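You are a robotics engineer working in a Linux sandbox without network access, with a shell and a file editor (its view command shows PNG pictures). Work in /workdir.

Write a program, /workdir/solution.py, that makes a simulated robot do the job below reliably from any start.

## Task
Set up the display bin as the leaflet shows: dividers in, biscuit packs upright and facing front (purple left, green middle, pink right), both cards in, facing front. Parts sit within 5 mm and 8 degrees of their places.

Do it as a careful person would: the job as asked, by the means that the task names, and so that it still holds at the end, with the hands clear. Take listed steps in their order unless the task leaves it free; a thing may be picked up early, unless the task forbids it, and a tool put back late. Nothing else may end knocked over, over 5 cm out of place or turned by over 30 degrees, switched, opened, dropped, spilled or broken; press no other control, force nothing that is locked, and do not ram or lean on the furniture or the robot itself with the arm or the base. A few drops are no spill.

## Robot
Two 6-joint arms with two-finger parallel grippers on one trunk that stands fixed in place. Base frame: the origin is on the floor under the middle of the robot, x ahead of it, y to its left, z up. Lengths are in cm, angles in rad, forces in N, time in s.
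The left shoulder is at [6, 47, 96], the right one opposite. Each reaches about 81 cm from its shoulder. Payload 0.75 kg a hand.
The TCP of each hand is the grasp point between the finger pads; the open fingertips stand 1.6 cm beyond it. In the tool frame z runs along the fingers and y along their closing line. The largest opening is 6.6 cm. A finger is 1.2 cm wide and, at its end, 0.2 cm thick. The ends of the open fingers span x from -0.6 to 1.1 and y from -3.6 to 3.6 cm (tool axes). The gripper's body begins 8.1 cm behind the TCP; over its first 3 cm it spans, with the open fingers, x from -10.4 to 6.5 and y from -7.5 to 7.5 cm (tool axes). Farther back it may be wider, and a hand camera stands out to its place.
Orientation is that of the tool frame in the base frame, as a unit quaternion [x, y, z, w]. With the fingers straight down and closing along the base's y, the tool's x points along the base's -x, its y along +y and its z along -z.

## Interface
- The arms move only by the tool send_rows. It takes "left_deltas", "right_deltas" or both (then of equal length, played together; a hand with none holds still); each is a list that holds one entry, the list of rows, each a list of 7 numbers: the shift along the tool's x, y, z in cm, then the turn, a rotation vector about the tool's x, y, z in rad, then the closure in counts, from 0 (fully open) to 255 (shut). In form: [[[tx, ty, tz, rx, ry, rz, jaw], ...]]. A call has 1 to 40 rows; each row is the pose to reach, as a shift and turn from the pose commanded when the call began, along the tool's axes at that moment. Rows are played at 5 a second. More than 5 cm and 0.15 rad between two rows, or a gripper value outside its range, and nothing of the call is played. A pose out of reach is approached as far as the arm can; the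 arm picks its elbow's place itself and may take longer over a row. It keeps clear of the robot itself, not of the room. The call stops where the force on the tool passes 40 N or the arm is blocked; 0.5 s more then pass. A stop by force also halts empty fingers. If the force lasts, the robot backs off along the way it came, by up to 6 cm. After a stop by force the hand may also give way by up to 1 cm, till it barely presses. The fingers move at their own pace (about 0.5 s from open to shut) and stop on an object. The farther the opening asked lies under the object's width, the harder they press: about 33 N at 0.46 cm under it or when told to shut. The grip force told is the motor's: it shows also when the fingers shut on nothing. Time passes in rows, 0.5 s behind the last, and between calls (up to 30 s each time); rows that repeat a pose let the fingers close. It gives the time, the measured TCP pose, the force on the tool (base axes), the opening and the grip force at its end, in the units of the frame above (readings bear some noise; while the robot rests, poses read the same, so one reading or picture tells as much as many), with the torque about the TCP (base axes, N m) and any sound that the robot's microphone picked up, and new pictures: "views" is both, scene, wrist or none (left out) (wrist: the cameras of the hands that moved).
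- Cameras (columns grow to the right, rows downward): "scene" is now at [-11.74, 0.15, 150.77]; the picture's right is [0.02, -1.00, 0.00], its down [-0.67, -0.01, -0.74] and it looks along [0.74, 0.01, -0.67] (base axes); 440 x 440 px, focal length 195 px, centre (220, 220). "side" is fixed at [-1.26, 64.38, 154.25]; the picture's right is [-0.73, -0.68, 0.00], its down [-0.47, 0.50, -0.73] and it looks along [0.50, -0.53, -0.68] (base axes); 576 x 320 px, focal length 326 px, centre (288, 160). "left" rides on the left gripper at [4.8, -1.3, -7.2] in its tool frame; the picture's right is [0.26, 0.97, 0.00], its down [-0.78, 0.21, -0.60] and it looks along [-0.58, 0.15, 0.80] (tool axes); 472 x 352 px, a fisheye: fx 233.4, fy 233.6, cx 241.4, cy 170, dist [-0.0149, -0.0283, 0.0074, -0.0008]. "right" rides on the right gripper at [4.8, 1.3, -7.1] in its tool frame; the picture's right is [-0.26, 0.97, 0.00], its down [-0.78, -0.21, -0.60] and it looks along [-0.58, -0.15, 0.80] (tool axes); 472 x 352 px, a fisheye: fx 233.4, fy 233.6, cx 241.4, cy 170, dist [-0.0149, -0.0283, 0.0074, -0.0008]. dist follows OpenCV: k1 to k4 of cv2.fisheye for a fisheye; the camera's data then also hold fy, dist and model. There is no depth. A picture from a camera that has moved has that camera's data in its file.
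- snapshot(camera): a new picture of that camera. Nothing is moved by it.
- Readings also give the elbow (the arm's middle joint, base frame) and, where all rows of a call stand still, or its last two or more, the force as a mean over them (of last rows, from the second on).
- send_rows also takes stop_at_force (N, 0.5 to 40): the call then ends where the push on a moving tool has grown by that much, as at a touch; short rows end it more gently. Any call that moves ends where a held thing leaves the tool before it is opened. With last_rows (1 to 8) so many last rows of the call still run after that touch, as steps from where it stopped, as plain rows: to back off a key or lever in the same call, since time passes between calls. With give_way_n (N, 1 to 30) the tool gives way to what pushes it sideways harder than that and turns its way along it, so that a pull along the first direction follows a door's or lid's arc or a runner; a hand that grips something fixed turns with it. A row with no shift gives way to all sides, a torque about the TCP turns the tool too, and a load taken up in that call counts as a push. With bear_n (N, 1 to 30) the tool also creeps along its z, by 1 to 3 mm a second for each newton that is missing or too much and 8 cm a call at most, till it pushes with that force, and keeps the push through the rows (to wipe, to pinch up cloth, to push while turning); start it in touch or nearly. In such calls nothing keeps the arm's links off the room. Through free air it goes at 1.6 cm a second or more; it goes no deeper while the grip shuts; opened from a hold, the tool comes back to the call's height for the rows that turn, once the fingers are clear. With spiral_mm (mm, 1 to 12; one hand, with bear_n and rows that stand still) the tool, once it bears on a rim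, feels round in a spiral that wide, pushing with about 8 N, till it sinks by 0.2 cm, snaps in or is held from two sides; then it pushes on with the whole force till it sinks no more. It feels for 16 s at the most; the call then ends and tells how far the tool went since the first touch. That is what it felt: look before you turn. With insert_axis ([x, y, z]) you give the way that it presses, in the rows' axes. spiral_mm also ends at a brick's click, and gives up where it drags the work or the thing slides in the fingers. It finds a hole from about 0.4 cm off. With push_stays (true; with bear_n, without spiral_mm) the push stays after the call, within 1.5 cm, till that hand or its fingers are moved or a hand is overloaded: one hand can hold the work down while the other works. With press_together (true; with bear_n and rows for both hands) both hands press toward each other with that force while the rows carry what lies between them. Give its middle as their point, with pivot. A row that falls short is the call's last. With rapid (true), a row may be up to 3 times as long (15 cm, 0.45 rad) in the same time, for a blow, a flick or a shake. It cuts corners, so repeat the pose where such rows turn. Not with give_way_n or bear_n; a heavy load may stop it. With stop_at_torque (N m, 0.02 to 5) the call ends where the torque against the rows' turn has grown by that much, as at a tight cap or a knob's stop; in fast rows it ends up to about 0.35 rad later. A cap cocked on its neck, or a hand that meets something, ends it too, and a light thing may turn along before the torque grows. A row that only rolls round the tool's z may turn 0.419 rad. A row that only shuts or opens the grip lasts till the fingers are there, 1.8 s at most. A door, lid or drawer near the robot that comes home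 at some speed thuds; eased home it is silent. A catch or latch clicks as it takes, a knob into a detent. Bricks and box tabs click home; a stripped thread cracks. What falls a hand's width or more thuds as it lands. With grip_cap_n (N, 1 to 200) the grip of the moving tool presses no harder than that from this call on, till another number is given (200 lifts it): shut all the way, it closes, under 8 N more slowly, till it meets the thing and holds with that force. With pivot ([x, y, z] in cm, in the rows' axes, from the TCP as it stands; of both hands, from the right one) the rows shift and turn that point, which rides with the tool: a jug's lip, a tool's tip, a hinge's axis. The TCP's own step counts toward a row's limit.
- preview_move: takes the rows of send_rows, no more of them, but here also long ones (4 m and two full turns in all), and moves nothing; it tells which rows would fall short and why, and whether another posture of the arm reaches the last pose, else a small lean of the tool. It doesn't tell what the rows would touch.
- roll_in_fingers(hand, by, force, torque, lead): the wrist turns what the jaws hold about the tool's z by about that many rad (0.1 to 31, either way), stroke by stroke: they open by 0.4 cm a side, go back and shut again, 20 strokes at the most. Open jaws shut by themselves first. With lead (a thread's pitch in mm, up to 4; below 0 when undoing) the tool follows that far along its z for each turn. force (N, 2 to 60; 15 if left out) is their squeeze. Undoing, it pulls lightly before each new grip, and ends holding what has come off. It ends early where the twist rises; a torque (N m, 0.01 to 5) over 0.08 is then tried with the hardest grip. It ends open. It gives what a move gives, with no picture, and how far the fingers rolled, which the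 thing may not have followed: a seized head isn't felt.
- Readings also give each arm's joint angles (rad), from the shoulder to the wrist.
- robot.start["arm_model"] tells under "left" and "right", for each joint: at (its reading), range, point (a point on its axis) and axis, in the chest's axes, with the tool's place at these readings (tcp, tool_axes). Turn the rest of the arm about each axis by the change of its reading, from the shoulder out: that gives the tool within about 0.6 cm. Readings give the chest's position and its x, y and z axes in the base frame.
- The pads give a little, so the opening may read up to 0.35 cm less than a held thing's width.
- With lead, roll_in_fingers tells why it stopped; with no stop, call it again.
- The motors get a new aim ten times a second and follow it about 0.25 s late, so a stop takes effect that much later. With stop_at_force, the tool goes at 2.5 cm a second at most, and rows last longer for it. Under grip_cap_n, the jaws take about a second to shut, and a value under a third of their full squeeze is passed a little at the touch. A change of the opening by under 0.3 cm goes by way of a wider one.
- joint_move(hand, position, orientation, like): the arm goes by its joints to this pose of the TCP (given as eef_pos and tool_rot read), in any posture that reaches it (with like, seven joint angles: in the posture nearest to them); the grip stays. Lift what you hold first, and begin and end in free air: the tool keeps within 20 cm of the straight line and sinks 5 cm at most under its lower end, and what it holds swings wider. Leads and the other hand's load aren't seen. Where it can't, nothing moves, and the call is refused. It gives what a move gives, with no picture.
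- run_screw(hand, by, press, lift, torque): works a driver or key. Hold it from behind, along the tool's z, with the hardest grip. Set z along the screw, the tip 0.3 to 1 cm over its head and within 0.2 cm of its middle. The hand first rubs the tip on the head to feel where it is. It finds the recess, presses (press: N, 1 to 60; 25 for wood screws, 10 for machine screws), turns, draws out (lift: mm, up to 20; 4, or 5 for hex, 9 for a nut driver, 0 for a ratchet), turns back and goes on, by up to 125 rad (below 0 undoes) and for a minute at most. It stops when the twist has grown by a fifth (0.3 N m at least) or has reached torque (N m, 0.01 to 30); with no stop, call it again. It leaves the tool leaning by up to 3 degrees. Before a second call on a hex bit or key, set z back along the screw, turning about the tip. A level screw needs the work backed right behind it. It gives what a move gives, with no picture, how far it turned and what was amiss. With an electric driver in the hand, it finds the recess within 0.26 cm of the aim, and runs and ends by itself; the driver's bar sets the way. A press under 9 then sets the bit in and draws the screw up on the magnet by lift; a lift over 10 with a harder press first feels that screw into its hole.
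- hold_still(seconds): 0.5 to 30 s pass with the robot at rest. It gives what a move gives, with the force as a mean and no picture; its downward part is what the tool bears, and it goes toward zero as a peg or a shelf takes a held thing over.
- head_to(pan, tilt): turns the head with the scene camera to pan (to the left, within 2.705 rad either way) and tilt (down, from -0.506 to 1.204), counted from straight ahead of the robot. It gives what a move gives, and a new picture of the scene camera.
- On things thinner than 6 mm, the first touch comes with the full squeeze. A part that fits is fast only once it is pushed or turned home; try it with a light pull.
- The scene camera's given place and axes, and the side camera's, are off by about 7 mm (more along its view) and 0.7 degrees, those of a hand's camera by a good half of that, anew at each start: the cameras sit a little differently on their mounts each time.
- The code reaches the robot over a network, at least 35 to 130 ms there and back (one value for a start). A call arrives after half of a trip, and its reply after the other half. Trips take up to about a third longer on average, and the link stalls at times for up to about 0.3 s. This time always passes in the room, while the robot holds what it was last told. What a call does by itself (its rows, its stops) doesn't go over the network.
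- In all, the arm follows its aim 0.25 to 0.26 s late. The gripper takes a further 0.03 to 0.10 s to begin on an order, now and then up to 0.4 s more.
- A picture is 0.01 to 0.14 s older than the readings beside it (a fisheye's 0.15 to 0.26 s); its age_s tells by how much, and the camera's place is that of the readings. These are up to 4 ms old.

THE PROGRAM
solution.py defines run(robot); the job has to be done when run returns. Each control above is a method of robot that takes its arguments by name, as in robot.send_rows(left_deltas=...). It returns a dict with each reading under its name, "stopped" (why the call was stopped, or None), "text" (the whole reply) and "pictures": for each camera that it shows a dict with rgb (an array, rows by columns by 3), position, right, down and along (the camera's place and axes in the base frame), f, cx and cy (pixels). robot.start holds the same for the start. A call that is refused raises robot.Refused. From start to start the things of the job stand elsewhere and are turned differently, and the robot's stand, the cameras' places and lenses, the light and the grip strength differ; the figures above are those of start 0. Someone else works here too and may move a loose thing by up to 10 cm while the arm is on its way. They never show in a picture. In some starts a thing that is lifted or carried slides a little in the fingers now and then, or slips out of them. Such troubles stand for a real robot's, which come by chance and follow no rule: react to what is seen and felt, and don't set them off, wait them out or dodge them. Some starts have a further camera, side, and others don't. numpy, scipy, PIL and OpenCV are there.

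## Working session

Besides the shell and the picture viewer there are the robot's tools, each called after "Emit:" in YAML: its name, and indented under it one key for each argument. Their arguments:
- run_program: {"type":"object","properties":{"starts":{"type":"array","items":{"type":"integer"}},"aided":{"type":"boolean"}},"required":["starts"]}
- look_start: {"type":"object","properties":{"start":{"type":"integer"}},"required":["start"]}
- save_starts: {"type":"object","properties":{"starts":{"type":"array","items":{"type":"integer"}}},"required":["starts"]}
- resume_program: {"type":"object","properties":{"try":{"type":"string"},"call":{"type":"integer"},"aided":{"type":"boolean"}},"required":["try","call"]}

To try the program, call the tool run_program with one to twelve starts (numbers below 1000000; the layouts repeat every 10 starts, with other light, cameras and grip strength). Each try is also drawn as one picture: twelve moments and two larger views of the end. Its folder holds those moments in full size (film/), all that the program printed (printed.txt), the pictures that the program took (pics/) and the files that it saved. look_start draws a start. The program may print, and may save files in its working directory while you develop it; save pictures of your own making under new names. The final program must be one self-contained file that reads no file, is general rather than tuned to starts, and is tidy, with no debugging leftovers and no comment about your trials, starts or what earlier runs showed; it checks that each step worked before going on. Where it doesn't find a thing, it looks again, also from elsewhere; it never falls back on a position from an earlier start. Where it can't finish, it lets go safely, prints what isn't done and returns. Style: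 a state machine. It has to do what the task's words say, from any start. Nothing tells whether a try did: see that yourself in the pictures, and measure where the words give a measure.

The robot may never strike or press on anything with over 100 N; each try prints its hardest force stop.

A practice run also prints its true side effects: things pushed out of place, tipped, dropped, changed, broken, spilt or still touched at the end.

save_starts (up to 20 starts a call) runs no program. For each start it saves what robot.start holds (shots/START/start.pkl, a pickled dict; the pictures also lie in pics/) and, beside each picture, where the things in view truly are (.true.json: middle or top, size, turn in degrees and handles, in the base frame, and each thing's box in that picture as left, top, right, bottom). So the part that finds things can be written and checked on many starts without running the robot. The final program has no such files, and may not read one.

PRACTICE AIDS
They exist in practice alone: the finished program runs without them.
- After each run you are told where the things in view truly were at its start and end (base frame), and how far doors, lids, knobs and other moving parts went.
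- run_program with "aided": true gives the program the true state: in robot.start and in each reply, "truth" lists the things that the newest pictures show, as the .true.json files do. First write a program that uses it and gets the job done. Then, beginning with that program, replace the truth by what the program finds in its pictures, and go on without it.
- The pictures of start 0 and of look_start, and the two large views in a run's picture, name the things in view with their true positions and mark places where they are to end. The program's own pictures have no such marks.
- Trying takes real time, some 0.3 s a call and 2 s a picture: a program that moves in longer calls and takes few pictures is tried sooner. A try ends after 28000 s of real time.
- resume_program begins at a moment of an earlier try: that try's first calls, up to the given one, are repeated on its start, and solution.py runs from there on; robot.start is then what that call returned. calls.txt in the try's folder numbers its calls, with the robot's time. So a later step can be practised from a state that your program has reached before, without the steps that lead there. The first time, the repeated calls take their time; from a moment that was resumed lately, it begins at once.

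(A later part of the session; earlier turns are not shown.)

Emit:
run_program:
  starts: [52,56,57,58,59,60,61,62,63,64,65,66]

```text
start 52: the program ran to its end; ended at 2466 s after 1374 calls; force stops 0; side effects: none; picture: runs/049_start52/film.png
truly, at the start (base frame, cm): bin divider middle [74.1, -34.7, 77.6], turned -62.0 degrees; bin divider middle [76.8, -33.3, 77.6], turned -62.0 degrees; price ticket middle [71.3, -36.2, 77.0], turned -62.0 degrees; header card middle [79.5, -31.9, 78.2], turned -62.0 degrees; blueberry biscuit pack middle [55.3, -44.6, 75.0], turned -111.0 degrees; blueberry biscuit pack middle [37.5, 21.7, 75.0], turned -108.0 degrees; blueberry biscuit pack middle [70.6, 33.8, 75.0], turned -66.0 degrees; blueberry biscuit pack middle [44.4, -31.9, 75.0], turned -126.0 degrees; blueberry biscuit pack middle [54.1, 21.6, 75.0], turned -116.0 degrees; matcha biscuit pack middle [54.1, -32.3, 75.0], turned -86.0 degrees; matcha biscuit pack middle [53.1, 32.3, 75.0], turned -8.0 degrees; matcha biscuit pack middle [45.4, -47.0, 75.0], turned -69.0 degrees; matcha biscuit pack middle [53.4, 48.6, 75.0], turned -85.0 degrees; matcha biscuit pack middle [62.5, 49.3, 75.0], turned -83.0 degrees; strawberry biscuit pack middle [43.9, 31.8, 75.0], turned -84.0 degrees; strawberry biscuit pack middle [45.7, -20.1, 75.0], turned -98.0 degrees
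truly, at the end (base frame, cm): bin divider middle [50.9, 5.0, 77.5], turned -178.0 degrees; bin divider middle [51.2, -3.7, 77.5], turned -178.0 degrees; price ticket middle [41.3, 0.4, 77.1], turned -88.0 degrees; header card middle [61.4, 1.1, 82.7], turned -88.0 degrees; blueberry biscuit pack middle [57.3, 9.5, 77.2], turned -88.0 degrees; blueberry biscuit pack middle [54.1, 9.1, 77.2], turned -88.0 degrees; blueberry biscuit pack middle [44.5, 8.7, 77.2], turned -88.0 degrees; blueberry biscuit pack middle [50.9, 9.2, 77.2], turned -88.0 degrees; blueberry biscuit pack middle [47.7, 8.8, 77.2], turned -88.0 degrees; matcha biscuit pack middle [44.5, 0.4, 77.3], turned -88.0 degrees; matcha biscuit pack middle [50.9, 0.4, 77.3], turned -88.0 degrees; matcha biscuit pack middle [47.7, 0.8, 77.3], turned -88.0 degrees; matcha biscuit pack middle [57.3, 0.8, 77.3], turned -88.0 degrees; matcha biscuit pack middle [54.1, 0.6, 77.3], turned -88.0 degrees; strawberry biscuit pack middle [54.8, -8.0, 77.2], turned -88.0 degrees; strawberry biscuit pack middle [48.4, -7.8, 77.2], turned -88.0 degrees
purple pack 4, take_pack: the left hand was stopped
push from [71.14 33.09] -66 expect [71.22 32.69] -52
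green pack 1, take_pack: the right hand was stopped
price ticket, insert: the price ticket did not sit in its place
price ticket, insert: the price ticket did not sit in its place
price ticket, insert: the price ticket did not sit in its place
price ticket, insert: the price ticket did not sit in its place
price ticket, insert: the price ticket has gone down beside its holder
price ticket, insert: the price ticket has gone down beside its holder
price ticket, insert: the price ticket has gone down beside its holder
header card, insert: the right hand met something on its way down
calls 1374 pictures 233 robot time 2466.3 real 2434 cpu 237

start 56: the program ran to its end; ended at 3018 s after 1704 calls; force stops 0; side effects: none; picture: runs/049_start56/film.png
truly, at the start (base frame, cm): bin divider middle [71.3, -37.5, 77.6], turned -59.0 degrees; bin divider middle [73.9, -35.9, 77.6], turned -59.0 degrees; price ticket middle [68.6, -39.1, 77.0], turned -59.0 degrees; header card middle [76.5, -34.4, 78.2], turned -59.0 degrees; blueberry biscuit pack middle [54.0, -44.3, 75.0], turned -78.0 degrees; blueberry biscuit pack middle [44.9, 21.5, 75.0], turned -110.0 degrees; blueberry biscuit pack middle [62.3, 31.1, 75.0], turned -98.0 degrees; blueberry biscuit pack middle [39.5, -31.9, 75.0], turned -131.0 degrees; blueberry biscuit pack middle [54.8, 20.1, 75.0], turned -90.0 degrees; matcha biscuit pack middle [52.6, -33.8, 75.0], turned -87.0 degrees; matcha biscuit pack middle [52.8, 32.7, 75.0], turned -98.0 degrees; matcha biscuit pack middle [39.2, -44.3, 75.0], turned -51.0 degrees; matcha biscuit pack middle [57.0, 44.7, 75.0], turned -91.0 degrees; matcha biscuit pack middle [73.8, 34.4, 75.0], turned -97.0 degrees; strawberry biscuit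 pack middle [43.9, 32.3, 75.0], turned -107.0 degrees; strawberry biscuit pack middle [45.6, -19.8, 75.0], turned -75.0 degrees
truly, at the end (base frame, cm): bin divider middle [51.3, -4.5, 77.5], turned 178.0 degrees; bin divider middle [72.0, -35.5, 77.6], turned -50.0 degrees; price ticket middle [41.6, 0.0, 77.1], turned -92.0 degrees; header card middle [61.8, -0.5, 82.7], turned -92.0 degrees; blueberry biscuit pack middle [58.1, 8.2, 77.3], turned -92.0 degrees; blueberry biscuit pack middle [51.9, 8.3, 77.2], turned -92.0 degrees; blueberry biscuit pack middle [45.5, 8.5, 77.2], turned -92.0 degrees; blueberry biscuit pack middle [55.1, 8.3, 77.2], turned -92.0 degrees; blueberry biscuit pack middle [48.7, 8.4, 77.2], turned -92.0 degrees; matcha biscuit pack middle [48.1, -0.2, 77.3], turned -92.0 degrees; matcha biscuit pack middle [54.5, -0.2, 77.3], turned -92.0 degrees; matcha biscuit pack middle [51.3, -0.1, 77.3], turned -92.0 degrees; matcha biscuit pack middle [57.7, -0.4, 77.3], turned -92.0 degrees; matcha biscuit pack middle [44.9, 0.0, 77.3], turned -92.0 degrees; strawberry biscuit pack middle [54.6, -8.7, 77.2], turned -92.0 degrees; strawberry biscuit pack middle [48.2, -8.5, 77.2], turned -92.0 degrees
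push from [73.69 34.75] -97 expect [74.47 36.49] -171
push from [65.26 21.35] -96 expect [65.11 20.56] -66
putting the rack back, return_rack: the right hand met something on its way down
putting the rack back, return_rack: the right hand met something on its way down
putting the rack back, return_rack: the right hand met something on its way down
putting the rack back, return_rack: the right hand met something on its way down
putting the rack back, return_rack: the right hand met something on its way down
putting the rack back, return_rack: the right hand met something on its way down
putting the rack back, return_rack: the right hand met something on its way down
putting the rack back, return_rack: the right hand met something on its way down
putting the rack back, return_rack: the right hand met something on its way down
calls 1704 pictures 282 robot time 3018.3 real 2669 cpu 326

start 57: the program ran to its end; ended at 1868 s after 1017 calls; force stops 0; side effects: none; picture: runs/049_start57/film.png
truly, at the start (base frame, cm): bin divider middle [75.6, -31.4, 77.6], turned -121.0 degrees; bin divider middle [78.2, -33.0, 77.6], turned -121.0 degrees; price ticket middle [72.9, -29.8, 77.0], turned -121.0 degrees; header card middle [80.8, -34.6, 78.2], turned -121.0 degrees; blueberry biscuit pack middle [57.6, -46.6, 75.0], turned -60.0 degrees; blueberry biscuit pack middle [38.3, 21.2, 75.0], turned -90.0 degrees; blueberry biscuit pack middle [72.2, 33.8, 75.0], turned -78.0 degrees; blueberry biscuit pack middle [34.7, -31.8, 75.0], turned -119.0 degrees; blueberry biscuit pack middle [48.3, 21.2, 75.0], turned -106.0 degrees; matcha biscuit pack middle [56.9, -33.7, 75.0], turned 81.0 degrees; matcha biscuit pack middle [55.4, 33.2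, 75.0], turned -56.0 degrees; matcha biscuit pack middle [39.4, -44.5, 75.0], turned -102.0 degrees; matcha biscuit pack middle [55.0, 45.0, 75.0], turned -91.0 degrees; matcha biscuit pack middle [68.2, 45.7, 75.0], turned -115.0 degrees; strawberry biscuit pack middle [34.9, 32.4, 75.0], turned -73.0 degrees; strawberry biscuit pack middle [32.0, -15.1, 75.0], turned -87.0 degrees
truly, at the end (base frame, cm): bin divider middle [51.6, 3.7, 77.5], turned 178.0 degrees; bin divider middle [51.2, -4.8, 77.5], turned 178.0 degrees; price ticket middle [41.7, -0.2, 77.1], turned -92.0 degrees; header card middle [61.4, -0.9, 82.7], turned -92.0 degrees; blueberry biscuit pack middle [58.4, 7.8, 77.2], turned -92.0 degrees; blueberry biscuit pack middle [52.0, 7.7, 77.2], turned -92.0 degrees; blueberry biscuit pack middle [45.6, 8.0, 77.2], turned -92.0 degrees; blueberry biscuit pack middle [48.8, 7.9, 77.2], turned -92.0 degrees; blueberry biscuit pack middle [55.2, 7.9, 77.2], turned -92.0 degrees; matcha biscuit pack middle [48.1, -0.2, 77.3], turned -92.0 degrees; matcha biscuit pack middle [54.5, -1.0, 77.3], turned -92.0 degrees; matcha biscuit pack middle [51.3, -0.5, 77.3], turned -92.0 degrees; matcha biscuit pack middle [57.7, -0.9, 77.3], turned -92.0 degrees; matcha biscuit pack middle [44.9, -0.6, 77.3], turned -92.0 degrees; strawberry biscuit pack middle [48.1, -8.9, 77.2], turned -92.0 degrees; strawberry biscuit pack middle [51.3, -9.1, 77.2], turned -92.0 degrees
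push from [71.18 34.41] -77 expect [71.3  33.61] -47
calls 1017 pictures 177 robot time 1868.0 real 1868 cpu 168

start 58: the program ran to its end; ended at 1843 s after 990 calls; force stops 0; side effects: none; picture: runs/049_start58/film.png
truly, at the start (base frame, cm): bin divider middle [73.3, -34.9, 77.6], turned -109.0 degrees; bin divider middle [76.1, -35.8, 77.6], turned -109.0 degrees; price ticket middle [70.3, -33.8, 77.0], turned -109.0 degrees; header card middle [79.0, -36.8, 78.2], turned -109.0 degrees; blueberry biscuit pack middle [57.7, -44.2, 75.0], turned -152.0 degrees; blueberry biscuit pack middle [35.5, 17.1, 75.0], turned -83.0 degrees; blueberry biscuit pack middle [62.3, 32.4, 75.0], turned -92.0 degrees; blueberry biscuit pack middle [33.6, -23.4, 75.0], turned -62.0 degrees; blueberry biscuit pack middle [46.0, 20.7, 75.0], turned -70.0 degrees; matcha biscuit pack middle [47.4, -33.0, 75.0], turned -59.0 degrees; matcha biscuit pack middle [54.3, 33.2, 75.0], turned -86.0 degrees; matcha biscuit pack middle [36.6, -40.5, 75.0], turned -59.0 degrees; matcha biscuit pack middle [54.7, 48.6, 75.0], turned -113.0 degrees; matcha biscuit pack middle [76.8, 39.5, 75.0], turned -103.0 degrees; strawberry biscuit pack middle [40.9, 33.3, 75.0], turned -112.0 degrees; strawberry biscuit pack middle [45.3, -21.6, 75.0], turned -77.0 degrees
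truly, at the end (base frame, cm): bin divider middle [50.6, 5.0, 77.5], turned -178.0 degrees; bin divider middle [50.9, -3.6, 77.5], turned -178.0 degrees; price ticket middle [41.1, 0.3, 77.1], turned -88.0 degrees; header card middle [61.2, 1.0, 82.7], turned -88.0 degrees; blueberry biscuit pack middle [53.9, 9.4, 77.2], turned -88.0 degrees; blueberry biscuit pack middle [44.3, 8.7, 77.2], turned -88.0 degrees; blueberry biscuit pack middle [47.5, 8.9, 77.2], turned -88.0 degrees; blueberry biscuit pack middle [57.1, 9.4, 77.2], turned -88.0 degrees; blueberry biscuit pack middle [50.7, 9.1, 77.2], turned -88.0 degrees; matcha biscuit pack middle [50.7, 0.7, 77.3], turned -88.0 degrees; matcha biscuit pack middle [53.9, 0.5, 77.3], turned -88.0 degrees; matcha biscuit pack middle [47.5, 0.7, 77.3], turned -88.0 degrees; matcha biscuit pack middle [57.1, 0.9, 77.3], turned -88.0 degrees; matcha biscuit pack middle [44.3, 0.5, 77.3], turned -88.0 degrees; strawberry biscuit pack middle [57.7, -7.7, 77.2], turned -88.0 degrees; strawberry biscuit pack middle [51.3, -7.5, 77.2], turned -88.0 degrees
push from [77.28 39.27] -103 expect [77.31 37.08] -35
push from [64.42 21.41] -97 expect [64.08 21.53] -82
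calls 990 pictures 170 robot time 1843.0 real 1824 cpu 155

start 59: the program ran to its end; ended at 1890 s after 1006 calls; force stops 0; side effects: none; picture: runs/049_start59/film.png
truly, at the start (base frame, cm): bin divider middle [67.0, -41.1, 77.6], turned -75.0 degrees; bin divider middle [69.9, -40.3, 77.6], turned -75.0 degrees; price ticket middle [63.9, -41.9, 77.0], turned -75.0 degrees; header card middle [72.8, -39.5, 78.2], turned -75.0 degrees; blueberry biscuit pack middle [54.8, -52.7, 75.0], turned -84.0 degrees; blueberry biscuit pack middle [37.1, 17.1, 75.0], turned -47.0 degrees; blueberry biscuit pack middle [67.3, 27.6, 75.0], turned -48.0 degrees; blueberry biscuit pack middle [35.1, -27.5, 75.0], turned -75.0 degrees; blueberry biscuit pack middle [56.0, 16.0, 75.0], turned -94.0 degrees; matcha biscuit pack middle [54.6, -38.3, 75.0], turned -67.0 degrees; matcha biscuit pack middle [57.6, 26.9, 75.0], turned -87.0 degrees; matcha biscuit pack middle [32.3, -47.0, 75.0], turned -47.0 degrees; matcha biscuit pack middle [53.2, 38.6, 75.0], turned -108.0 degrees; matcha biscuit pack middle [66.4, 43.9, 75.0], turned -80.0 degrees; strawberry biscuit pack middle [34.6, 28.3, 75.0], turned -74.0 degrees; strawberry biscuit pack middle [35.5, -14.7, 75.0], turned -119.0 degrees
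truly, at the end (base frame, cm): bin divider middle [51.3, 0.1, 77.5], turned -178.0 degrees; bin divider middle [51.6, -8.5, 77.5], turned -178.0 degrees; price ticket middle [41.6, -4.5, 77.1], turned -88.0 degrees; header card middle [61.9, -3.8, 82.7], turned -88.0 degrees; blueberry biscuit pack middle [48.2, 4.2, 77.2], turned -88.0 degrees; blueberry biscuit pack middle [45.0, 3.9, 77.2], turned -88.0 degrees; blueberry biscuit pack middle [57.8, 4.7, 77.2], turned -88.0 degrees; blueberry biscuit pack middle [51.4, 4.4, 77.2], turned -88.0 degrees; blueberry biscuit pack middle [54.6, 4.4, 77.2], turned -88.0 degrees; matcha biscuit pack middle [48.2, -4.1, 77.3], turned -88.0 degrees; matcha biscuit pack middle [57.9, -3.8, 77.3], turned -88.0 degrees; matcha biscuit pack middle [51.4, -4.2, 77.3], turned -88.0 degrees; matcha biscuit pack middle [54.6, -4.3, 77.3], turned -88.0 degrees; matcha biscuit pack middle [45.1, -4.3, 77.3], turned -88.0 degrees; strawberry biscuit pack middle [55.3, -12.6, 77.2], turned -88.0 degrees; strawberry biscuit pack middle [45.6, -12.7, 77.2], turned -88.0 degrees
push from [66.86 43.57] -81 expect [66.83 43.16] -66
push from [65.64 14.83] -106 expect [64.96 15.07] -74
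calls 1006 pictures 173 robot time 1890.2 real 1878 cpu 169

start 60: the program ran to its end; ended at 1985 s after 1046 calls; force stops 0; side effects: none; picture: runs/049_start60/film.png
truly, at the start (base frame, cm): bin divider middle [72.4, -35.4, 77.6], turned -90.0 degrees; bin divider middle [75.4, -35.4, 77.6], turned -90.0 degrees; price ticket middle [69.2, -35.5, 77.0], turned -90.0 degrees; header card middle [78.4, -35.4, 78.2], turned -90.0 degrees; blueberry biscuit pack middle [59.7, -44.3, 75.0], turned -117.0 degrees; blueberry biscuit pack middle [41.5, 21.9, 75.0], turned -100.0 degrees; blueberry biscuit pack middle [63.7, 31.8, 75.0], turned -56.0 degrees; blueberry biscuit pack middle [33.4, -33.4, 75.0], turned -134.0 degrees; blueberry biscuit pack middle [54.2, 20.1, 75.0], turned -110.0 degrees; matcha biscuit pack middle [46.8, -32.9, 75.0], turned -99.0 degrees; matcha biscuit pack middle [52.2, 31.8, 75.0], turned -94.0 degrees; matcha biscuit pack middle [48.6, -47.6, 75.0], turned -101.0 degrees; matcha biscuit pack middle [52.5, 48.5, 75.0], turned -94.0 degrees; matcha biscuit pack middle [77.4, 39.0, 75.0], turned -92.0 degrees; strawberry biscuit pack middle [42.9, 32.2, 75.0], turned -93.0 degrees; strawberry biscuit pack middle [41.6, -19.9, 75.0], turned -70.0 degrees
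truly, at the end (base frame, cm): bin divider middle [50.5, 5.2, 77.5], turned -178.0 degrees; bin divider middle [50.9, -3.4, 77.5], turned -178.0 degrees; price ticket middle [41.0, 0.5, 77.1], turned -88.0 degrees; header card middle [61.1, 1.3, 82.7], turned -88.0 degrees; blueberry biscuit pack middle [57.0, 9.8, 77.2], turned -88.0 degrees; blueberry biscuit pack middle [50.6, 9.2, 77.2], turned -88.0 degrees; blueberry biscuit pack middle [53.8, 9.5, 77.2], turned -88.0 degrees; blueberry biscuit pack middle [47.4, 9.3, 77.2], turned -88.0 degrees; blueberry biscuit pack middle [44.2, 9.1, 77.2], turned -88.0 degrees; matcha biscuit pack middle [50.6, 0.8, 77.3], turned -88.0 degrees; matcha biscuit pack middle [53.8, 1.2, 77.3], turned -88.0 degrees; matcha biscuit pack middle [47.4, 0.8, 77.3], turned -88.0 degrees; matcha biscuit pack middle [57.0, 1.0, 77.3], turned -88.0 degrees; matcha biscuit pack middle [44.2, 0.6, 77.3], turned -88.0 degrees; strawberry biscuit pack middle [57.7, -7.2, 77.2], turned -88.0 degrees; strawberry biscuit pack middle [51.3, -7.5, 77.2], turned -88.0 degrees
purple pack 2, take_pack: the left hand met something on its way down
purple pack 2, take_pack: a pack has moved
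push from [77.9  38.13] -93 expect [78.55 39.91] -167
push from [78.36 39.12] -129 expect [80.19 40.07] -176
push from [64.98 19.45] -105 expect [64.7 18.7] -76
calls 1046 pictures 178 robot time 1985.1 real 1857 cpu 162

start 61: the program ran to its end; ended at 1720 s after 964 calls; force stops 0; side effects: none; picture: runs/049_start61/film.png
truly, at the start (base frame, cm): bin divider middle [67.9, -32.4, 77.6], turned -123.0 degrees; bin divider middle [70.4, -34.0, 77.6], turned -123.0 degrees; price ticket middle [65.2, -30.7, 77.0], turned -123.0 degrees; header card middle [72.9, -35.7, 78.2], turned -123.0 degrees; blueberry biscuit pack middle [55.2, -46.9, 75.0], turned -82.0 degrees; blueberry biscuit pack middle [34.3, 18.8, 75.0], turned -81.0 degrees; blueberry biscuit pack middle [71.6, 33.0, 75.0], turned -87.0 degrees; blueberry biscuit pack middle [45.0, -33.9, 75.0], turned -91.0 degrees; blueberry biscuit pack middle [47.4, 20.5, 75.0], turned -112.0 degrees; matcha biscuit pack middle [52.6, -35.3, 75.0], turned -89.0 degrees; matcha biscuit pack middle [54.2, 33.6, 75.0], turned -107.0 degrees; matcha biscuit pack middle [36.6, -45.1, 75.0], turned -77.0 degrees; matcha biscuit pack middle [52.4, 45.2, 75.0], turned -88.0 degrees; matcha biscuit pack middle [62.1, 46.1, 75.0], turned -97.0 degrees; strawberry biscuit pack middle [37.1, 31.9, 75.0], turned -68.0 degrees; strawberry biscuit pack middle [33.7, -15.9, 75.0], turned -52.0 degrees
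truly, at the end (base frame, cm): bin divider middle [50.9, 4.9, 77.5], turned -178.0 degrees; bin divider middle [51.2, -3.7, 77.5], turned -178.0 degrees; price ticket middle [41.3, 0.3, 77.1], turned -88.0 degrees; header card middle [61.4, 0.9, 82.7], turned -88.0 degrees; blueberry biscuit pack middle [54.1, 9.1, 77.2], turned -88.0 degrees; blueberry biscuit pack middle [47.8, 8.8, 77.2], turned -88.0 degrees; blueberry biscuit pack middle [44.6, 8.6, 77.2], turned -88.0 degrees; blueberry biscuit pack middle [57.2, 9.5, 77.3], turned -88.0 degrees; blueberry biscuit pack middle [50.9, 8.9, 77.2], turned -88.0 degrees; matcha biscuit pack middle [47.7, 0.4, 77.3], turned -88.0 degrees; matcha biscuit pack middle [54.1, 0.4, 77.3], turned -88.0 degrees; matcha biscuit pack middle [44.5, 0.4, 77.3], turned -88.0 degrees; matcha biscuit pack middle [50.9, 0.6, 77.3], turned -88.0 degrees; matcha biscuit pack middle [57.3, 0.6, 77.3], turned -88.0 degrees; strawberry biscuit pack middle [54.8, -8.1, 77.2], turned -88.0 degrees; strawberry biscuit pack middle [48.4, -8.0, 77.2], turned -88.0 degrees
push from [71.75 32.99] -87 expect [71.41 34.51] -28
push from [71.29 32.88] -67 expect [71.22 33.28] -53
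push from [64.71 19.57] -115 expect [64.31 18.06] -55
calls 964 pictures 169 robot time 1719.5 real 1696 cpu 149

start 62: the program ran to its end; ended at 1948 s after 1052 calls; force stops 0; side effects: none; picture: runs/049_start62/film.png
truly, at the start (base frame, cm): bin divider middle [74.1, -34.7, 77.6], turned -62.0 degrees; bin divider middle [76.8, -33.3, 77.6], turned -62.0 degrees; price ticket middle [71.3, -36.2, 77.0], turned -62.0 degrees; header card middle [79.5, -31.9, 78.2], turned -62.0 degrees; blueberry biscuit pack middle [55.3, -44.6, 75.0], turned -111.0 degrees; blueberry biscuit pack middle [37.5, 21.7, 75.0], turned -108.0 degrees; blueberry biscuit pack middle [70.6, 33.8, 75.0], turned -66.0 degrees; blueberry biscuit pack middle [44.4, -31.9, 75.0], turned -126.0 degrees; blueberry biscuit pack middle [54.1, 21.6, 75.0], turned -116.0 degrees; matcha biscuit pack middle [54.1, -32.3, 75.0], turned -86.0 degrees; matcha biscuit pack middle [53.1, 32.3, 75.0], turned -8.0 degrees; matcha biscuit pack middle [45.4, -47.0, 75.0], turned -69.0 degrees; matcha biscuit pack middle [53.4, 48.6, 75.0], turned -85.0 degrees; matcha biscuit pack middle [62.5, 49.3, 75.0], turned -83.0 degrees; strawberry biscuit pack middle [43.9, 31.8, 75.0], turned -84.0 degrees; strawberry biscuit pack middle [45.7, -20.1, 75.0], turned -98.0 degrees
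truly, at the end (base frame, cm): bin divider middle [50.7, 5.3, 77.5], turned -177.0 degrees; bin divider middle [51.0, -3.2, 77.5], turned -177.0 degrees; price ticket middle [41.1, 0.6, 77.1], turned -87.0 degrees; header card middle [61.2, 1.4, 82.7], turned -87.0 degrees; blueberry biscuit pack middle [57.1, 9.8, 77.2], turned -87.0 degrees; blueberry biscuit pack middle [47.5, 9.2, 77.2], turned -87.0 degrees; blueberry biscuit pack middle [44.3, 9.0, 77.2], turned -87.0 degrees; blueberry biscuit pack middle [53.9, 9.7, 77.2], turned -87.0 degrees; blueberry biscuit pack middle [50.7, 9.5, 77.2], turned -87.0 degrees; matcha biscuit pack middle [44.3, 0.8, 77.3], turned -87.0 degrees; matcha biscuit pack middle [50.7, 0.8, 77.3], turned -87.0 degrees; matcha biscuit pack middle [47.5, 1.0, 77.3], turned -87.0 degrees; matcha biscuit pack middle [57.2, 1.2, 77.3], turned -87.0 degrees; matcha biscuit pack middle [54.0, 1.0, 77.3], turned -87.0 degrees; strawberry biscuit pack middle [54.7, -7.3, 77.2], turned -87.0 degrees; strawberry biscuit pack middle [51.5, -7.2, 77.2], turned -87.0 degrees
left divider, shift_pack: a pack is not where it was
push from [71.1  33.13] -66 expect [71.18 32.73] -52
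calls 1052 pictures 183 robot time 1948.2 real 1857 cpu 178

start 63: the program ran to its end; ended at 1744 s after 979 calls; force stops 0; side effects: none; picture: runs/049_start63/film.png
truly, at the start (base frame, cm): bin divider middle [65.7, -35.1, 77.6], turned -104.0 degrees; bin divider middle [68.6, -35.8, 77.6], turned -104.0 degrees; price ticket middle [62.6, -34.3, 77.0], turned -104.0 degrees; header card middle [71.6, -36.5, 78.2], turned -104.0 degrees; blueberry biscuit pack middle [54.8, -45.8, 75.0], turned -89.0 degrees; blueberry biscuit pack middle [31.1, 15.7, 75.0], turned -81.0 degrees; blueberry biscuit pack middle [74.1, 31.6, 75.0], turned -93.0 degrees; blueberry biscuit pack middle [38.5, -31.9, 75.0], turned -97.0 degrees; blueberry biscuit pack middle [55.4, 20.8, 75.0], turned -108.0 degrees; matcha biscuit pack middle [52.4, -32.7, 75.0], turned -69.0 degrees; matcha biscuit pack middle [55.2, 31.2, 75.0], turned -78.0 degrees; matcha biscuit pack middle [45.1, -44.3, 75.0], turned -86.0 degrees; matcha biscuit pack middle [53.3, 46.3, 75.0], turned -94.0 degrees; matcha biscuit pack middle [61.9, 42.2, 75.0], turned -93.0 degrees; strawberry biscuit pack middle [42.4, 25.3, 75.0], turned -2.0 degrees; strawberry biscuit pack middle [41.2, -21.2, 75.0], turned -117.0 degrees
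truly, at the end (base frame, cm): bin divider middle [50.6, 5.0, 77.5], turned -177.0 degrees; bin divider middle [51.0, -3.6, 77.5], turned -178.0 degrees; price ticket middle [41.1, 0.3, 77.1], turned -87.0 degrees; header card middle [61.2, 1.2, 82.7], turned -87.0 degrees; blueberry biscuit pack middle [57.0, 9.5, 77.2], turned -87.0 degrees; blueberry biscuit pack middle [50.6, 9.2, 77.2], turned -87.0 degrees; blueberry biscuit pack middle [44.2, 8.7, 77.2], turned -87.0 degrees; blueberry biscuit pack middle [53.8, 9.5, 77.2], turned -87.0 degrees; blueberry biscuit pack middle [47.4, 8.9, 77.2], turned -87.0 degrees; matcha biscuit pack middle [47.5, 0.8, 77.3], turned -87.0 degrees; matcha biscuit pack middle [57.1, 0.9, 77.3], turned -87.0 degrees; matcha biscuit pack middle [44.4, 0.6, 77.3], turned -87.0 degrees; matcha biscuit pack middle [53.9, 0.6, 77.3], turned -87.0 degrees; matcha biscuit pack middle [50.7, 0.5, 77.3], turned -87.0 degrees; strawberry biscuit pack middle [57.8, -7.4, 77.2], turned -87.0 degrees; strawberry biscuit pack middle [51.4, -7.6, 77.2], turned -87.0 degrees
push from [73.68 31.11] -94 expect [73.84 29.56] -34
push from [ 61.85 -20.37] -75 expect [ 62.09 -22.14] -130
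calls 979 pictures 171 robot time 1743.7 real 1694 cpu 156

start 64: the program ran to its end; ended at 4364 s after 2216 calls; force stops 5, the hardest at 40 N; side effects: w bin ticket is still touched; picture: runs/049_start64/film.png
truly, at the start (base frame, cm): bin divider middle [66.1, -37.5, 77.6], turned -84.0 degrees; bin divider middle [69.1, -37.2, 77.6], turned -84.0 degrees; price ticket middle [63.0, -37.8, 77.0], turned -84.0 degrees; header card middle [72.1, -36.9, 78.2], turned -84.0 degrees; blueberry biscuit pack middle [52.4, -44.6, 75.0], turned -85.0 degrees; blueberry biscuit pack middle [39.2, 21.8, 75.0], turned -110.0 degrees; blueberry biscuit pack middle [67.2, 32.6, 75.0], turned -95.0 degrees; blueberry biscuit pack middle [33.9, -30.1, 75.0], turned -103.0 degrees; blueberry biscuit pack middle [51.6, 20.8, 75.0], turned -107.0 degrees; matcha biscuit pack middle [48.1, -32.5, 75.0], turned -99.0 degrees; matcha biscuit pack middle [55.2, 34.0, 75.0], turned -81.0 degrees; matcha biscuit pack middle [40.7, -42.3, 75.0], turned -84.0 degrees; matcha biscuit pack middle [54.3, 44.1, 75.0], turned -76.0 degrees; matcha biscuit pack middle [77.6, 35.0, 75.0], turned -115.0 degrees; strawberry biscuit pack middle [46.7, 33.0, 75.0], turned -81.0 degrees; strawberry biscuit pack middle [33.4, -13.3, 75.0], turned -99.0 degrees
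truly, at the end (base frame, cm): bin divider middle [60.9, -38.2, 77.6], turned -99.0 degrees; bin divider middle [64.3, -38.7, 77.6], turned -99.0 degrees; price ticket middle [28.9, -2.3, 82.4], turned -90.0 degrees; header card middle [67.3, -39.2, 78.2], turned -99.0 degrees; blueberry biscuit pack middle [40.1, -28.8, 75.5], turned -28.0 degrees; blueberry biscuit pack middle [39.2, 21.8, 75.0], turned -110.0 degrees; blueberry biscuit pack middle [67.2, 32.6, 75.0], turned -95.0 degrees; blueberry biscuit pack middle [33.9, -30.1, 75.0], turned -103.0 degrees; blueberry biscuit pack middle [28.5, 16.9, 75.0], turned -176.0 degrees; matcha biscuit pack middle [48.1, -32.5, 75.0], turned -99.0 degrees; matcha biscuit pack middle [55.2, 34.0, 75.0], turned -81.0 degrees; matcha biscuit pack middle [40.7, -42.3, 75.0], turned -84.0 degrees; matcha biscuit pack middle [29.0, 32.8, 75.0], turned -178.0 degrees; matcha biscuit pack middle [77.6, 35.0, 75.0], turned -115.0 degrees; strawberry biscuit pack middle [32.9, -12.0, 77.7], turned -90.0 degrees; strawberry biscuit pack middle [30.7, -41.3, 75.0], turned -89.0 degrees
d
pink pack 4, hand_over: the pink part does not show in the left hand
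pink pack 4, hand_over: the pink part does not show in the left hand
pink pack 4, hand_over: the pink part does not show in the left hand
pink pack 4, hand_over: the pink part does not show in the left hand
pink pack 3, hand_over: the pink part does not show in the left hand
pink pack 3, hand_over: the left hand was stopped on its way
pink pack 3, hand_over: the right fingers shut to 0.04 cm, not to 2.10
pink pack 3, hand_over: the right hand has lost its hold, the fingers stand at 0.00 cm
pink pack 3, hand_over: the right fingers shut to 0.00 cm, not to 2.10
pink pack 3, insert: the pink pack 3 has slid too far in the fingers
pink pack 3, hand_over: the pink part does not show in the right hand
pink pack 3, hand_over: the pink part does not show in the left hand
pink pack 3, hand_over: the pink part does not show in the left hand
pink pack 2, hand_over: the pink part does not show in the left hand
pink pack 2, hand_over: the right fingers shut to 0.00 cm, not to 2.10
pink pack 2, hand_over: the pink part does not show in the left hand
pink pack 2, hand_over: the pink part does not show in the left hand
pink pack 2, insert: the pink part does not show in the right hand
pink pack 2, insert: the pink part does not show in the right hand
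pink pack 2, insert: the pink part does not show in the right hand
pink pack 2, insert: the pink part does not show in the right hand
pink pack 2, insert: the pink part does not show in the right hand
pink pack 1, insert: the pink part does not show in the right hand
pink pack 1, insert: the pink part does not show in the right hand
REFUSED 1781 joint_move it found no way there; nothing moved
pink pack 1, insert: the pink part does not show in the right hand
REFUSED 1796 joint_move it found no way there; nothing moved
pink pack 1, insert: the pink part does not show in the right hand
price ticket, shift_pack: the right hand was stopped
price ticket, shift_pack: a pack is not where it was
price ticket, insert: the ticket part does not show in the right hand
price ticket, insert: the ticket part does not show in the right hand
price ticket, insert: the ticket part does not show in the right hand
price ticket, insert: the ticket part does not show in the right hand
price ticket, insert: the right hand met something on its way down
price ticket, insert: the ticket part does not show in the right hand
calls 2216 pictures 297 robot time 4364.1 real 3681 cpu 735

start 65: the program ran to its end; ended at 1824 s after 1019 calls; force stops 0; side effects: none; picture: runs/049_start65/film.png
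truly, at the start (base frame, cm): bin divider middle [65.7, -36.3, 77.6], turned -98.0 degrees; bin divider middle [68.7, -36.7, 77.6], turned -98.0 degrees; price ticket middle [62.6, -35.9, 77.0], turned -98.0 degrees; header card middle [71.7, -37.1, 78.2], turned -98.0 degrees; blueberry biscuit pack middle [66.0, -53.1, 75.0], turned 118.0 degrees; blueberry biscuit pack middle [35.5, 9.8, 75.0], turned -62.0 degrees; blueberry biscuit pack middle [63.5, 28.0, 75.0], turned -92.0 degrees; blueberry biscuit pack middle [32.7, -31.2, 75.0], turned -129.0 degrees; blueberry biscuit pack middle [45.7, 15.6, 75.0], turned -75.0 degrees; matcha biscuit pack middle [51.7, -36.8, 75.0], turned -76.0 degrees; matcha biscuit pack middle [55.5, 21.0, 75.0], turned -94.0 degrees; matcha biscuit pack middle [53.3, -53.9, 75.0], turned -56.0 degrees; matcha biscuit pack middle [52.4, 34.7, 75.0], turned -81.0 degrees; matcha biscuit pack middle [64.6, 41.6, 75.0], turned -96.0 degrees; strawberry biscuit pack middle [43.3, 28.7, 75.0], turned -92.0 degrees; strawberry biscuit pack middle [45.6, -25.3, 75.0], turned -90.0 degrees
truly, at the end (base frame, cm): bin divider middle [51.1, -0.1, 77.5], turned -178.0 degrees; bin divider middle [51.4, -8.7, 77.5], turned -178.0 degrees; price ticket middle [41.4, -4.7, 77.1], turned -88.0 degrees; header card middle [61.6, -4.2, 82.7], turned -88.0 degrees; blueberry biscuit pack middle [51.2, 4.1, 77.2], turned -88.0 degrees; blueberry biscuit pack middle [54.4, 4.0, 77.2], turned -88.0 degrees; blueberry biscuit pack middle [44.8, 3.9, 77.2], turned -88.0 degrees; blueberry biscuit pack middle [48.0, 3.9, 77.2], turned -88.0 degrees; blueberry biscuit pack middle [57.6, 4.5, 77.2], turned -88.0 degrees; matcha biscuit pack middle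 [44.8, -4.8, 77.3], turned -88.0 degrees; matcha biscuit pack middle [54.5, -4.5, 77.3], turned -88.0 degrees; matcha biscuit pack middle [48.1, -4.5, 77.3], turned -88.0 degrees; matcha biscuit pack middle [51.1, -4.4, 77.3], turned -88.0 degrees; matcha biscuit pack middle [57.5, -4.0, 77.3], turned -88.0 degrees; strawberry biscuit pack middle [58.2, -12.5, 77.2], turned -88.0 degrees; strawberry biscuit pack middle [48.6, -12.8, 77.2], turned -88.0 degrees
purple pack 5, take_pack: a pack is not where it was
push from [69.84 24.82] -85 expect [69.12 24.82] -54
push from [69.18 24.35] -74 expect [68.82 24.33] -59
push from [66.06 15.47] -105 expect [64.67 15.56] -42
calls 1019 pictures 177 robot time 1823.7 real 1858 cpu 166

start 66: the program ran to its end; ended at 5375 s after 2201 calls; force stops 0; side effects: w strawberry1 is still touched; picture: runs/049_start66/film.png
truly, at the start (base frame, cm): bin divider middle [71.3, -37.5, 77.6], turned -59.0 degrees; bin divider middle [73.9, -36.0, 77.6], turned -59.0 degrees; price ticket middle [68.6, -39.1, 77.0], turned -59.0 degrees; header card middle [76.5, -34.4, 78.2], turned -59.0 degrees; blueberry biscuit pack middle [54.0, -44.3, 75.0], turned -78.0 degrees; blueberry biscuit pack middle [45.0, 21.5, 75.0], turned -110.0 degrees; blueberry biscuit pack middle [62.3, 31.1, 75.0], turned -98.0 degrees; blueberry biscuit pack middle [39.5, -31.9, 75.0], turned -131.0 degrees; blueberry biscuit pack middle [54.8, 20.1, 75.0], turned -90.0 degrees; matcha biscuit pack middle [52.6, -33.9, 75.0], turned -87.0 degrees; matcha biscuit pack middle [52.8, 32.7, 75.0], turned -99.0 degrees; matcha biscuit pack middle [39.2, -44.3, 75.0], turned -51.0 degrees; matcha biscuit pack middle [57.0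, 44.7, 75.0], turned -91.0 degrees; matcha biscuit pack middle [73.8, 34.4, 75.0], turned -97.0 degrees; strawberry biscuit pack middle [43.9, 32.3, 75.0], turned -107.0 degrees; strawberry biscuit pack middle [45.6, -19.8, 75.0], turned -75.0 degrees
truly, at the end (base frame, cm): bin divider middle [42.9, 4.4, 77.5], turned 176.0 degrees; bin divider middle [42.3, -4.1, 77.5], turned 176.0 degrees; price ticket middle [57.7, -38.0, 77.0], turned -99.0 degrees; header card middle [67.1, -39.5, 78.2], turned -99.0 degrees; blueberry biscuit pack middle [49.8, 8.4, 77.2], turned -94.0 degrees; blueberry biscuit pack middle [43.1, 8.7, 77.3], turned -94.0 degrees; blueberry biscuit pack middle [36.7, 9.2, 77.3], turned -94.0 degrees; blueberry biscuit pack middle [46.5, 8.9, 77.3], turned -94.0 degrees; blueberry biscuit pack middle [39.9, 9.1, 77.3], turned -94.0 degrees; matcha biscuit pack middle [32.7, -24.3, 75.0], turned -30.0 degrees; matcha biscuit pack middle [45.7, 0.0, 77.3], turned -94.0 degrees; matcha biscuit pack middle [31.8, 20.8, 75.0], turned 3.0 degrees; matcha biscuit pack middle [48.9, -0.3, 77.3], turned -94.0 degrees; matcha biscuit pack middle [73.8, 34.4, 75.0], turned -97.0 degrees; strawberry biscuit pack middle [45.1, -8.8, 77.3], turned -94.0 degrees; strawberry biscuit pack middle [27.5, -0.2, 89.5], turned -91.0 degrees
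right divider, insert: the right hand was stopped
calls 2201 pictures 266 robot time 5374.5 real 3997 cpu 243
```

```bash
cd /workdir; for s in 52 56 57 58 59 60 61 62 63 64 65 66; do echo $s $(grep -c '^placed' runs/049_start$s/trace.txt) $(grep -c give_up runs/049_start$s/trace.txt); done; grep -v '^  off\|^  \[call' runs/049_start56/trace.txt | cut -c1-170 | head -70
```

```text
52 23 0
56 18 2
57 19 0
58 19 0
59 19 0
60 19 0
61 19 0
62 19 0
63 19 0
64 1 16
65 19 0
66 11 3
== 0 choose t=0
== 0 calibrate t=0
== 32 survey t=41
  leaflet 0.96/332 [70.97  7.3  74.3 ] -0.03493630499483304
  rack 0.93/184 [-1.7 -0.3 -0.4  0.  -0.   0.2]
  plate 0 0.71/111 [-1.4  0.  -1.3 -1.3 -0.1 -0. ]
  plate 1 0.99/178 [-0.2  0.4 -3.  -3.3 -0.1 -0.1]
  plate 2 0.94/166 [ 0.1  0.7 -3.3 -3.4 -0.1 -0. ]
  plate 3 0.81/117 [-0.5 -0.3 -2.8 -4.9 -0.  -0.1]
== 104 choose t=182
== 104 pull_bin t=182
== 124 choose t=213
== 124 take_plate t=213
  rack 0.95/63 [ 1.  -0.6  0.2 -0.   0.  -0.5]
  plate 0 0.82/55 [ 1.7  0.2 -0.6 -0.4 -0.  -0. ]
  plate 1 0.95/65 [ 0.   0.1 -2.7 -5.2 -0.4  0. ]
  plate 2 1.00/35 [ 2.3 -0.1 -2.7 -6.2 -0.  -0.1]
  plate 3 1.00/37 [ 3.2 -0.3 -3.1 -5.9 -0.  -0.1]
== 127 pull_rack t=218
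== 131 choose t=232
== 131 take_plate t=232
  rack 0.98/64 [ 0.4 -0.   0.2 -0.   0.   0.4]
  plate 0 0.90/55 [ 0.4  0.3  0.9  4.8  0.  -0. ]
  plate 1 0.99/67 [-0.5  0.3  2.1  6.4  0.   0. ]
  plate 2 0.88/34 [ 6.  -0.1  2.5  5.9 -0.  -0. ]
  plate 3 0.90/41 [ 6.9  0.3 -3.7 -6.7  0.   0. ]
== 134 pull_rack t=237
== 134 shift_pack t=237
== 141 put_down t=251
== 147 choose t=260
== 147 take_plate t=260
  rack 0.92/41 [ 0.4 -0.5  0.   0.  -0.  -0. ]
  plate 0 0.80/55 [-6.8 -0.4  1.2  1.5 -0.1 -0. ]
  plate 1 1.00/54 [-0.7  0.2  1.8  6.6 -0.   0. ]
  plate 2 1.00/43 [ 0.2  0.   2.5  5.8  0.  -0. ]
  plate 3 0.80/45 [-6.1  0.3 -3.8 -6.8  0.   0. ]
== 151 pull_rack t=269
== 151 shift_pack t=269
== 159 put_down t=285
== 165 choose t=294
== 165 take_plate t=294
  rack 0.97/42 [ 0.2 -0.3  0.1  0.   0.   0. ]
  plate 0 0.94/55 [-0.   0.3  1.   4.9  0.  -0. ]
  plate 1 1.00/54 [-0.7  0.2  1.7  6.6 -0.   0. ]
  plate 2 1.00/43 [ 0.3  0.1  2.4  5.7  0.  -0. ]
  plate 3 0.80/45 [-5.9  0.4 -3.9 -7.   0.1  0.1]
== 169 pull_rack t=303
== 173 choose t=317
== 173 take_plate t=317
  rack 0.97/63 [0.6 0.  0.2 0.  0.  0.3]
  plate 0 0.78/55 [-7.   0.3  0.8  4.7  0.1  0. ]
  plate 1 1.00/59 [-0.4  0.3  1.9  6.3  0.1 -0. ]
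  plate 2 1.00/43 [0.  0.1 2.4 5.6 0.1 0. ]
  plate 3 0.79/43 [ 7.   0.3 -3.8 -6.9  0.   0. ]
== 176 pull_rack t=321
== 176 shift_pack t=321
== 183 put_down t=336
== 189 choose t=344
== 189 take_plate t=344
  rack 0.89/52 [0.2 0.4 0.1 0.  0.  0.6]
  plate 0 0.78/55 [-6.8 -0.3  1.1  1.6  0.   0. ]
  plate 1 1.00/55 [-0.2  0.2  1.9  6.2  0.2 -0.1]
  plate 2 1.00/43 [ 0.1  0.1  2.4  5.7  0.1 -0. ]
  plate 3 0.81/45 [-5.9  0.3 -3.8 -6.8  0.   0. ]
== 193 pull_rack t=353
== 193 shift_pack t=353
== 200 put_down t=367
== 206 choose t=375
== 206 take_plate t=375
  rack 0.94/64 [-1.1  0.6  0.3  0.   0.   0.3]
```

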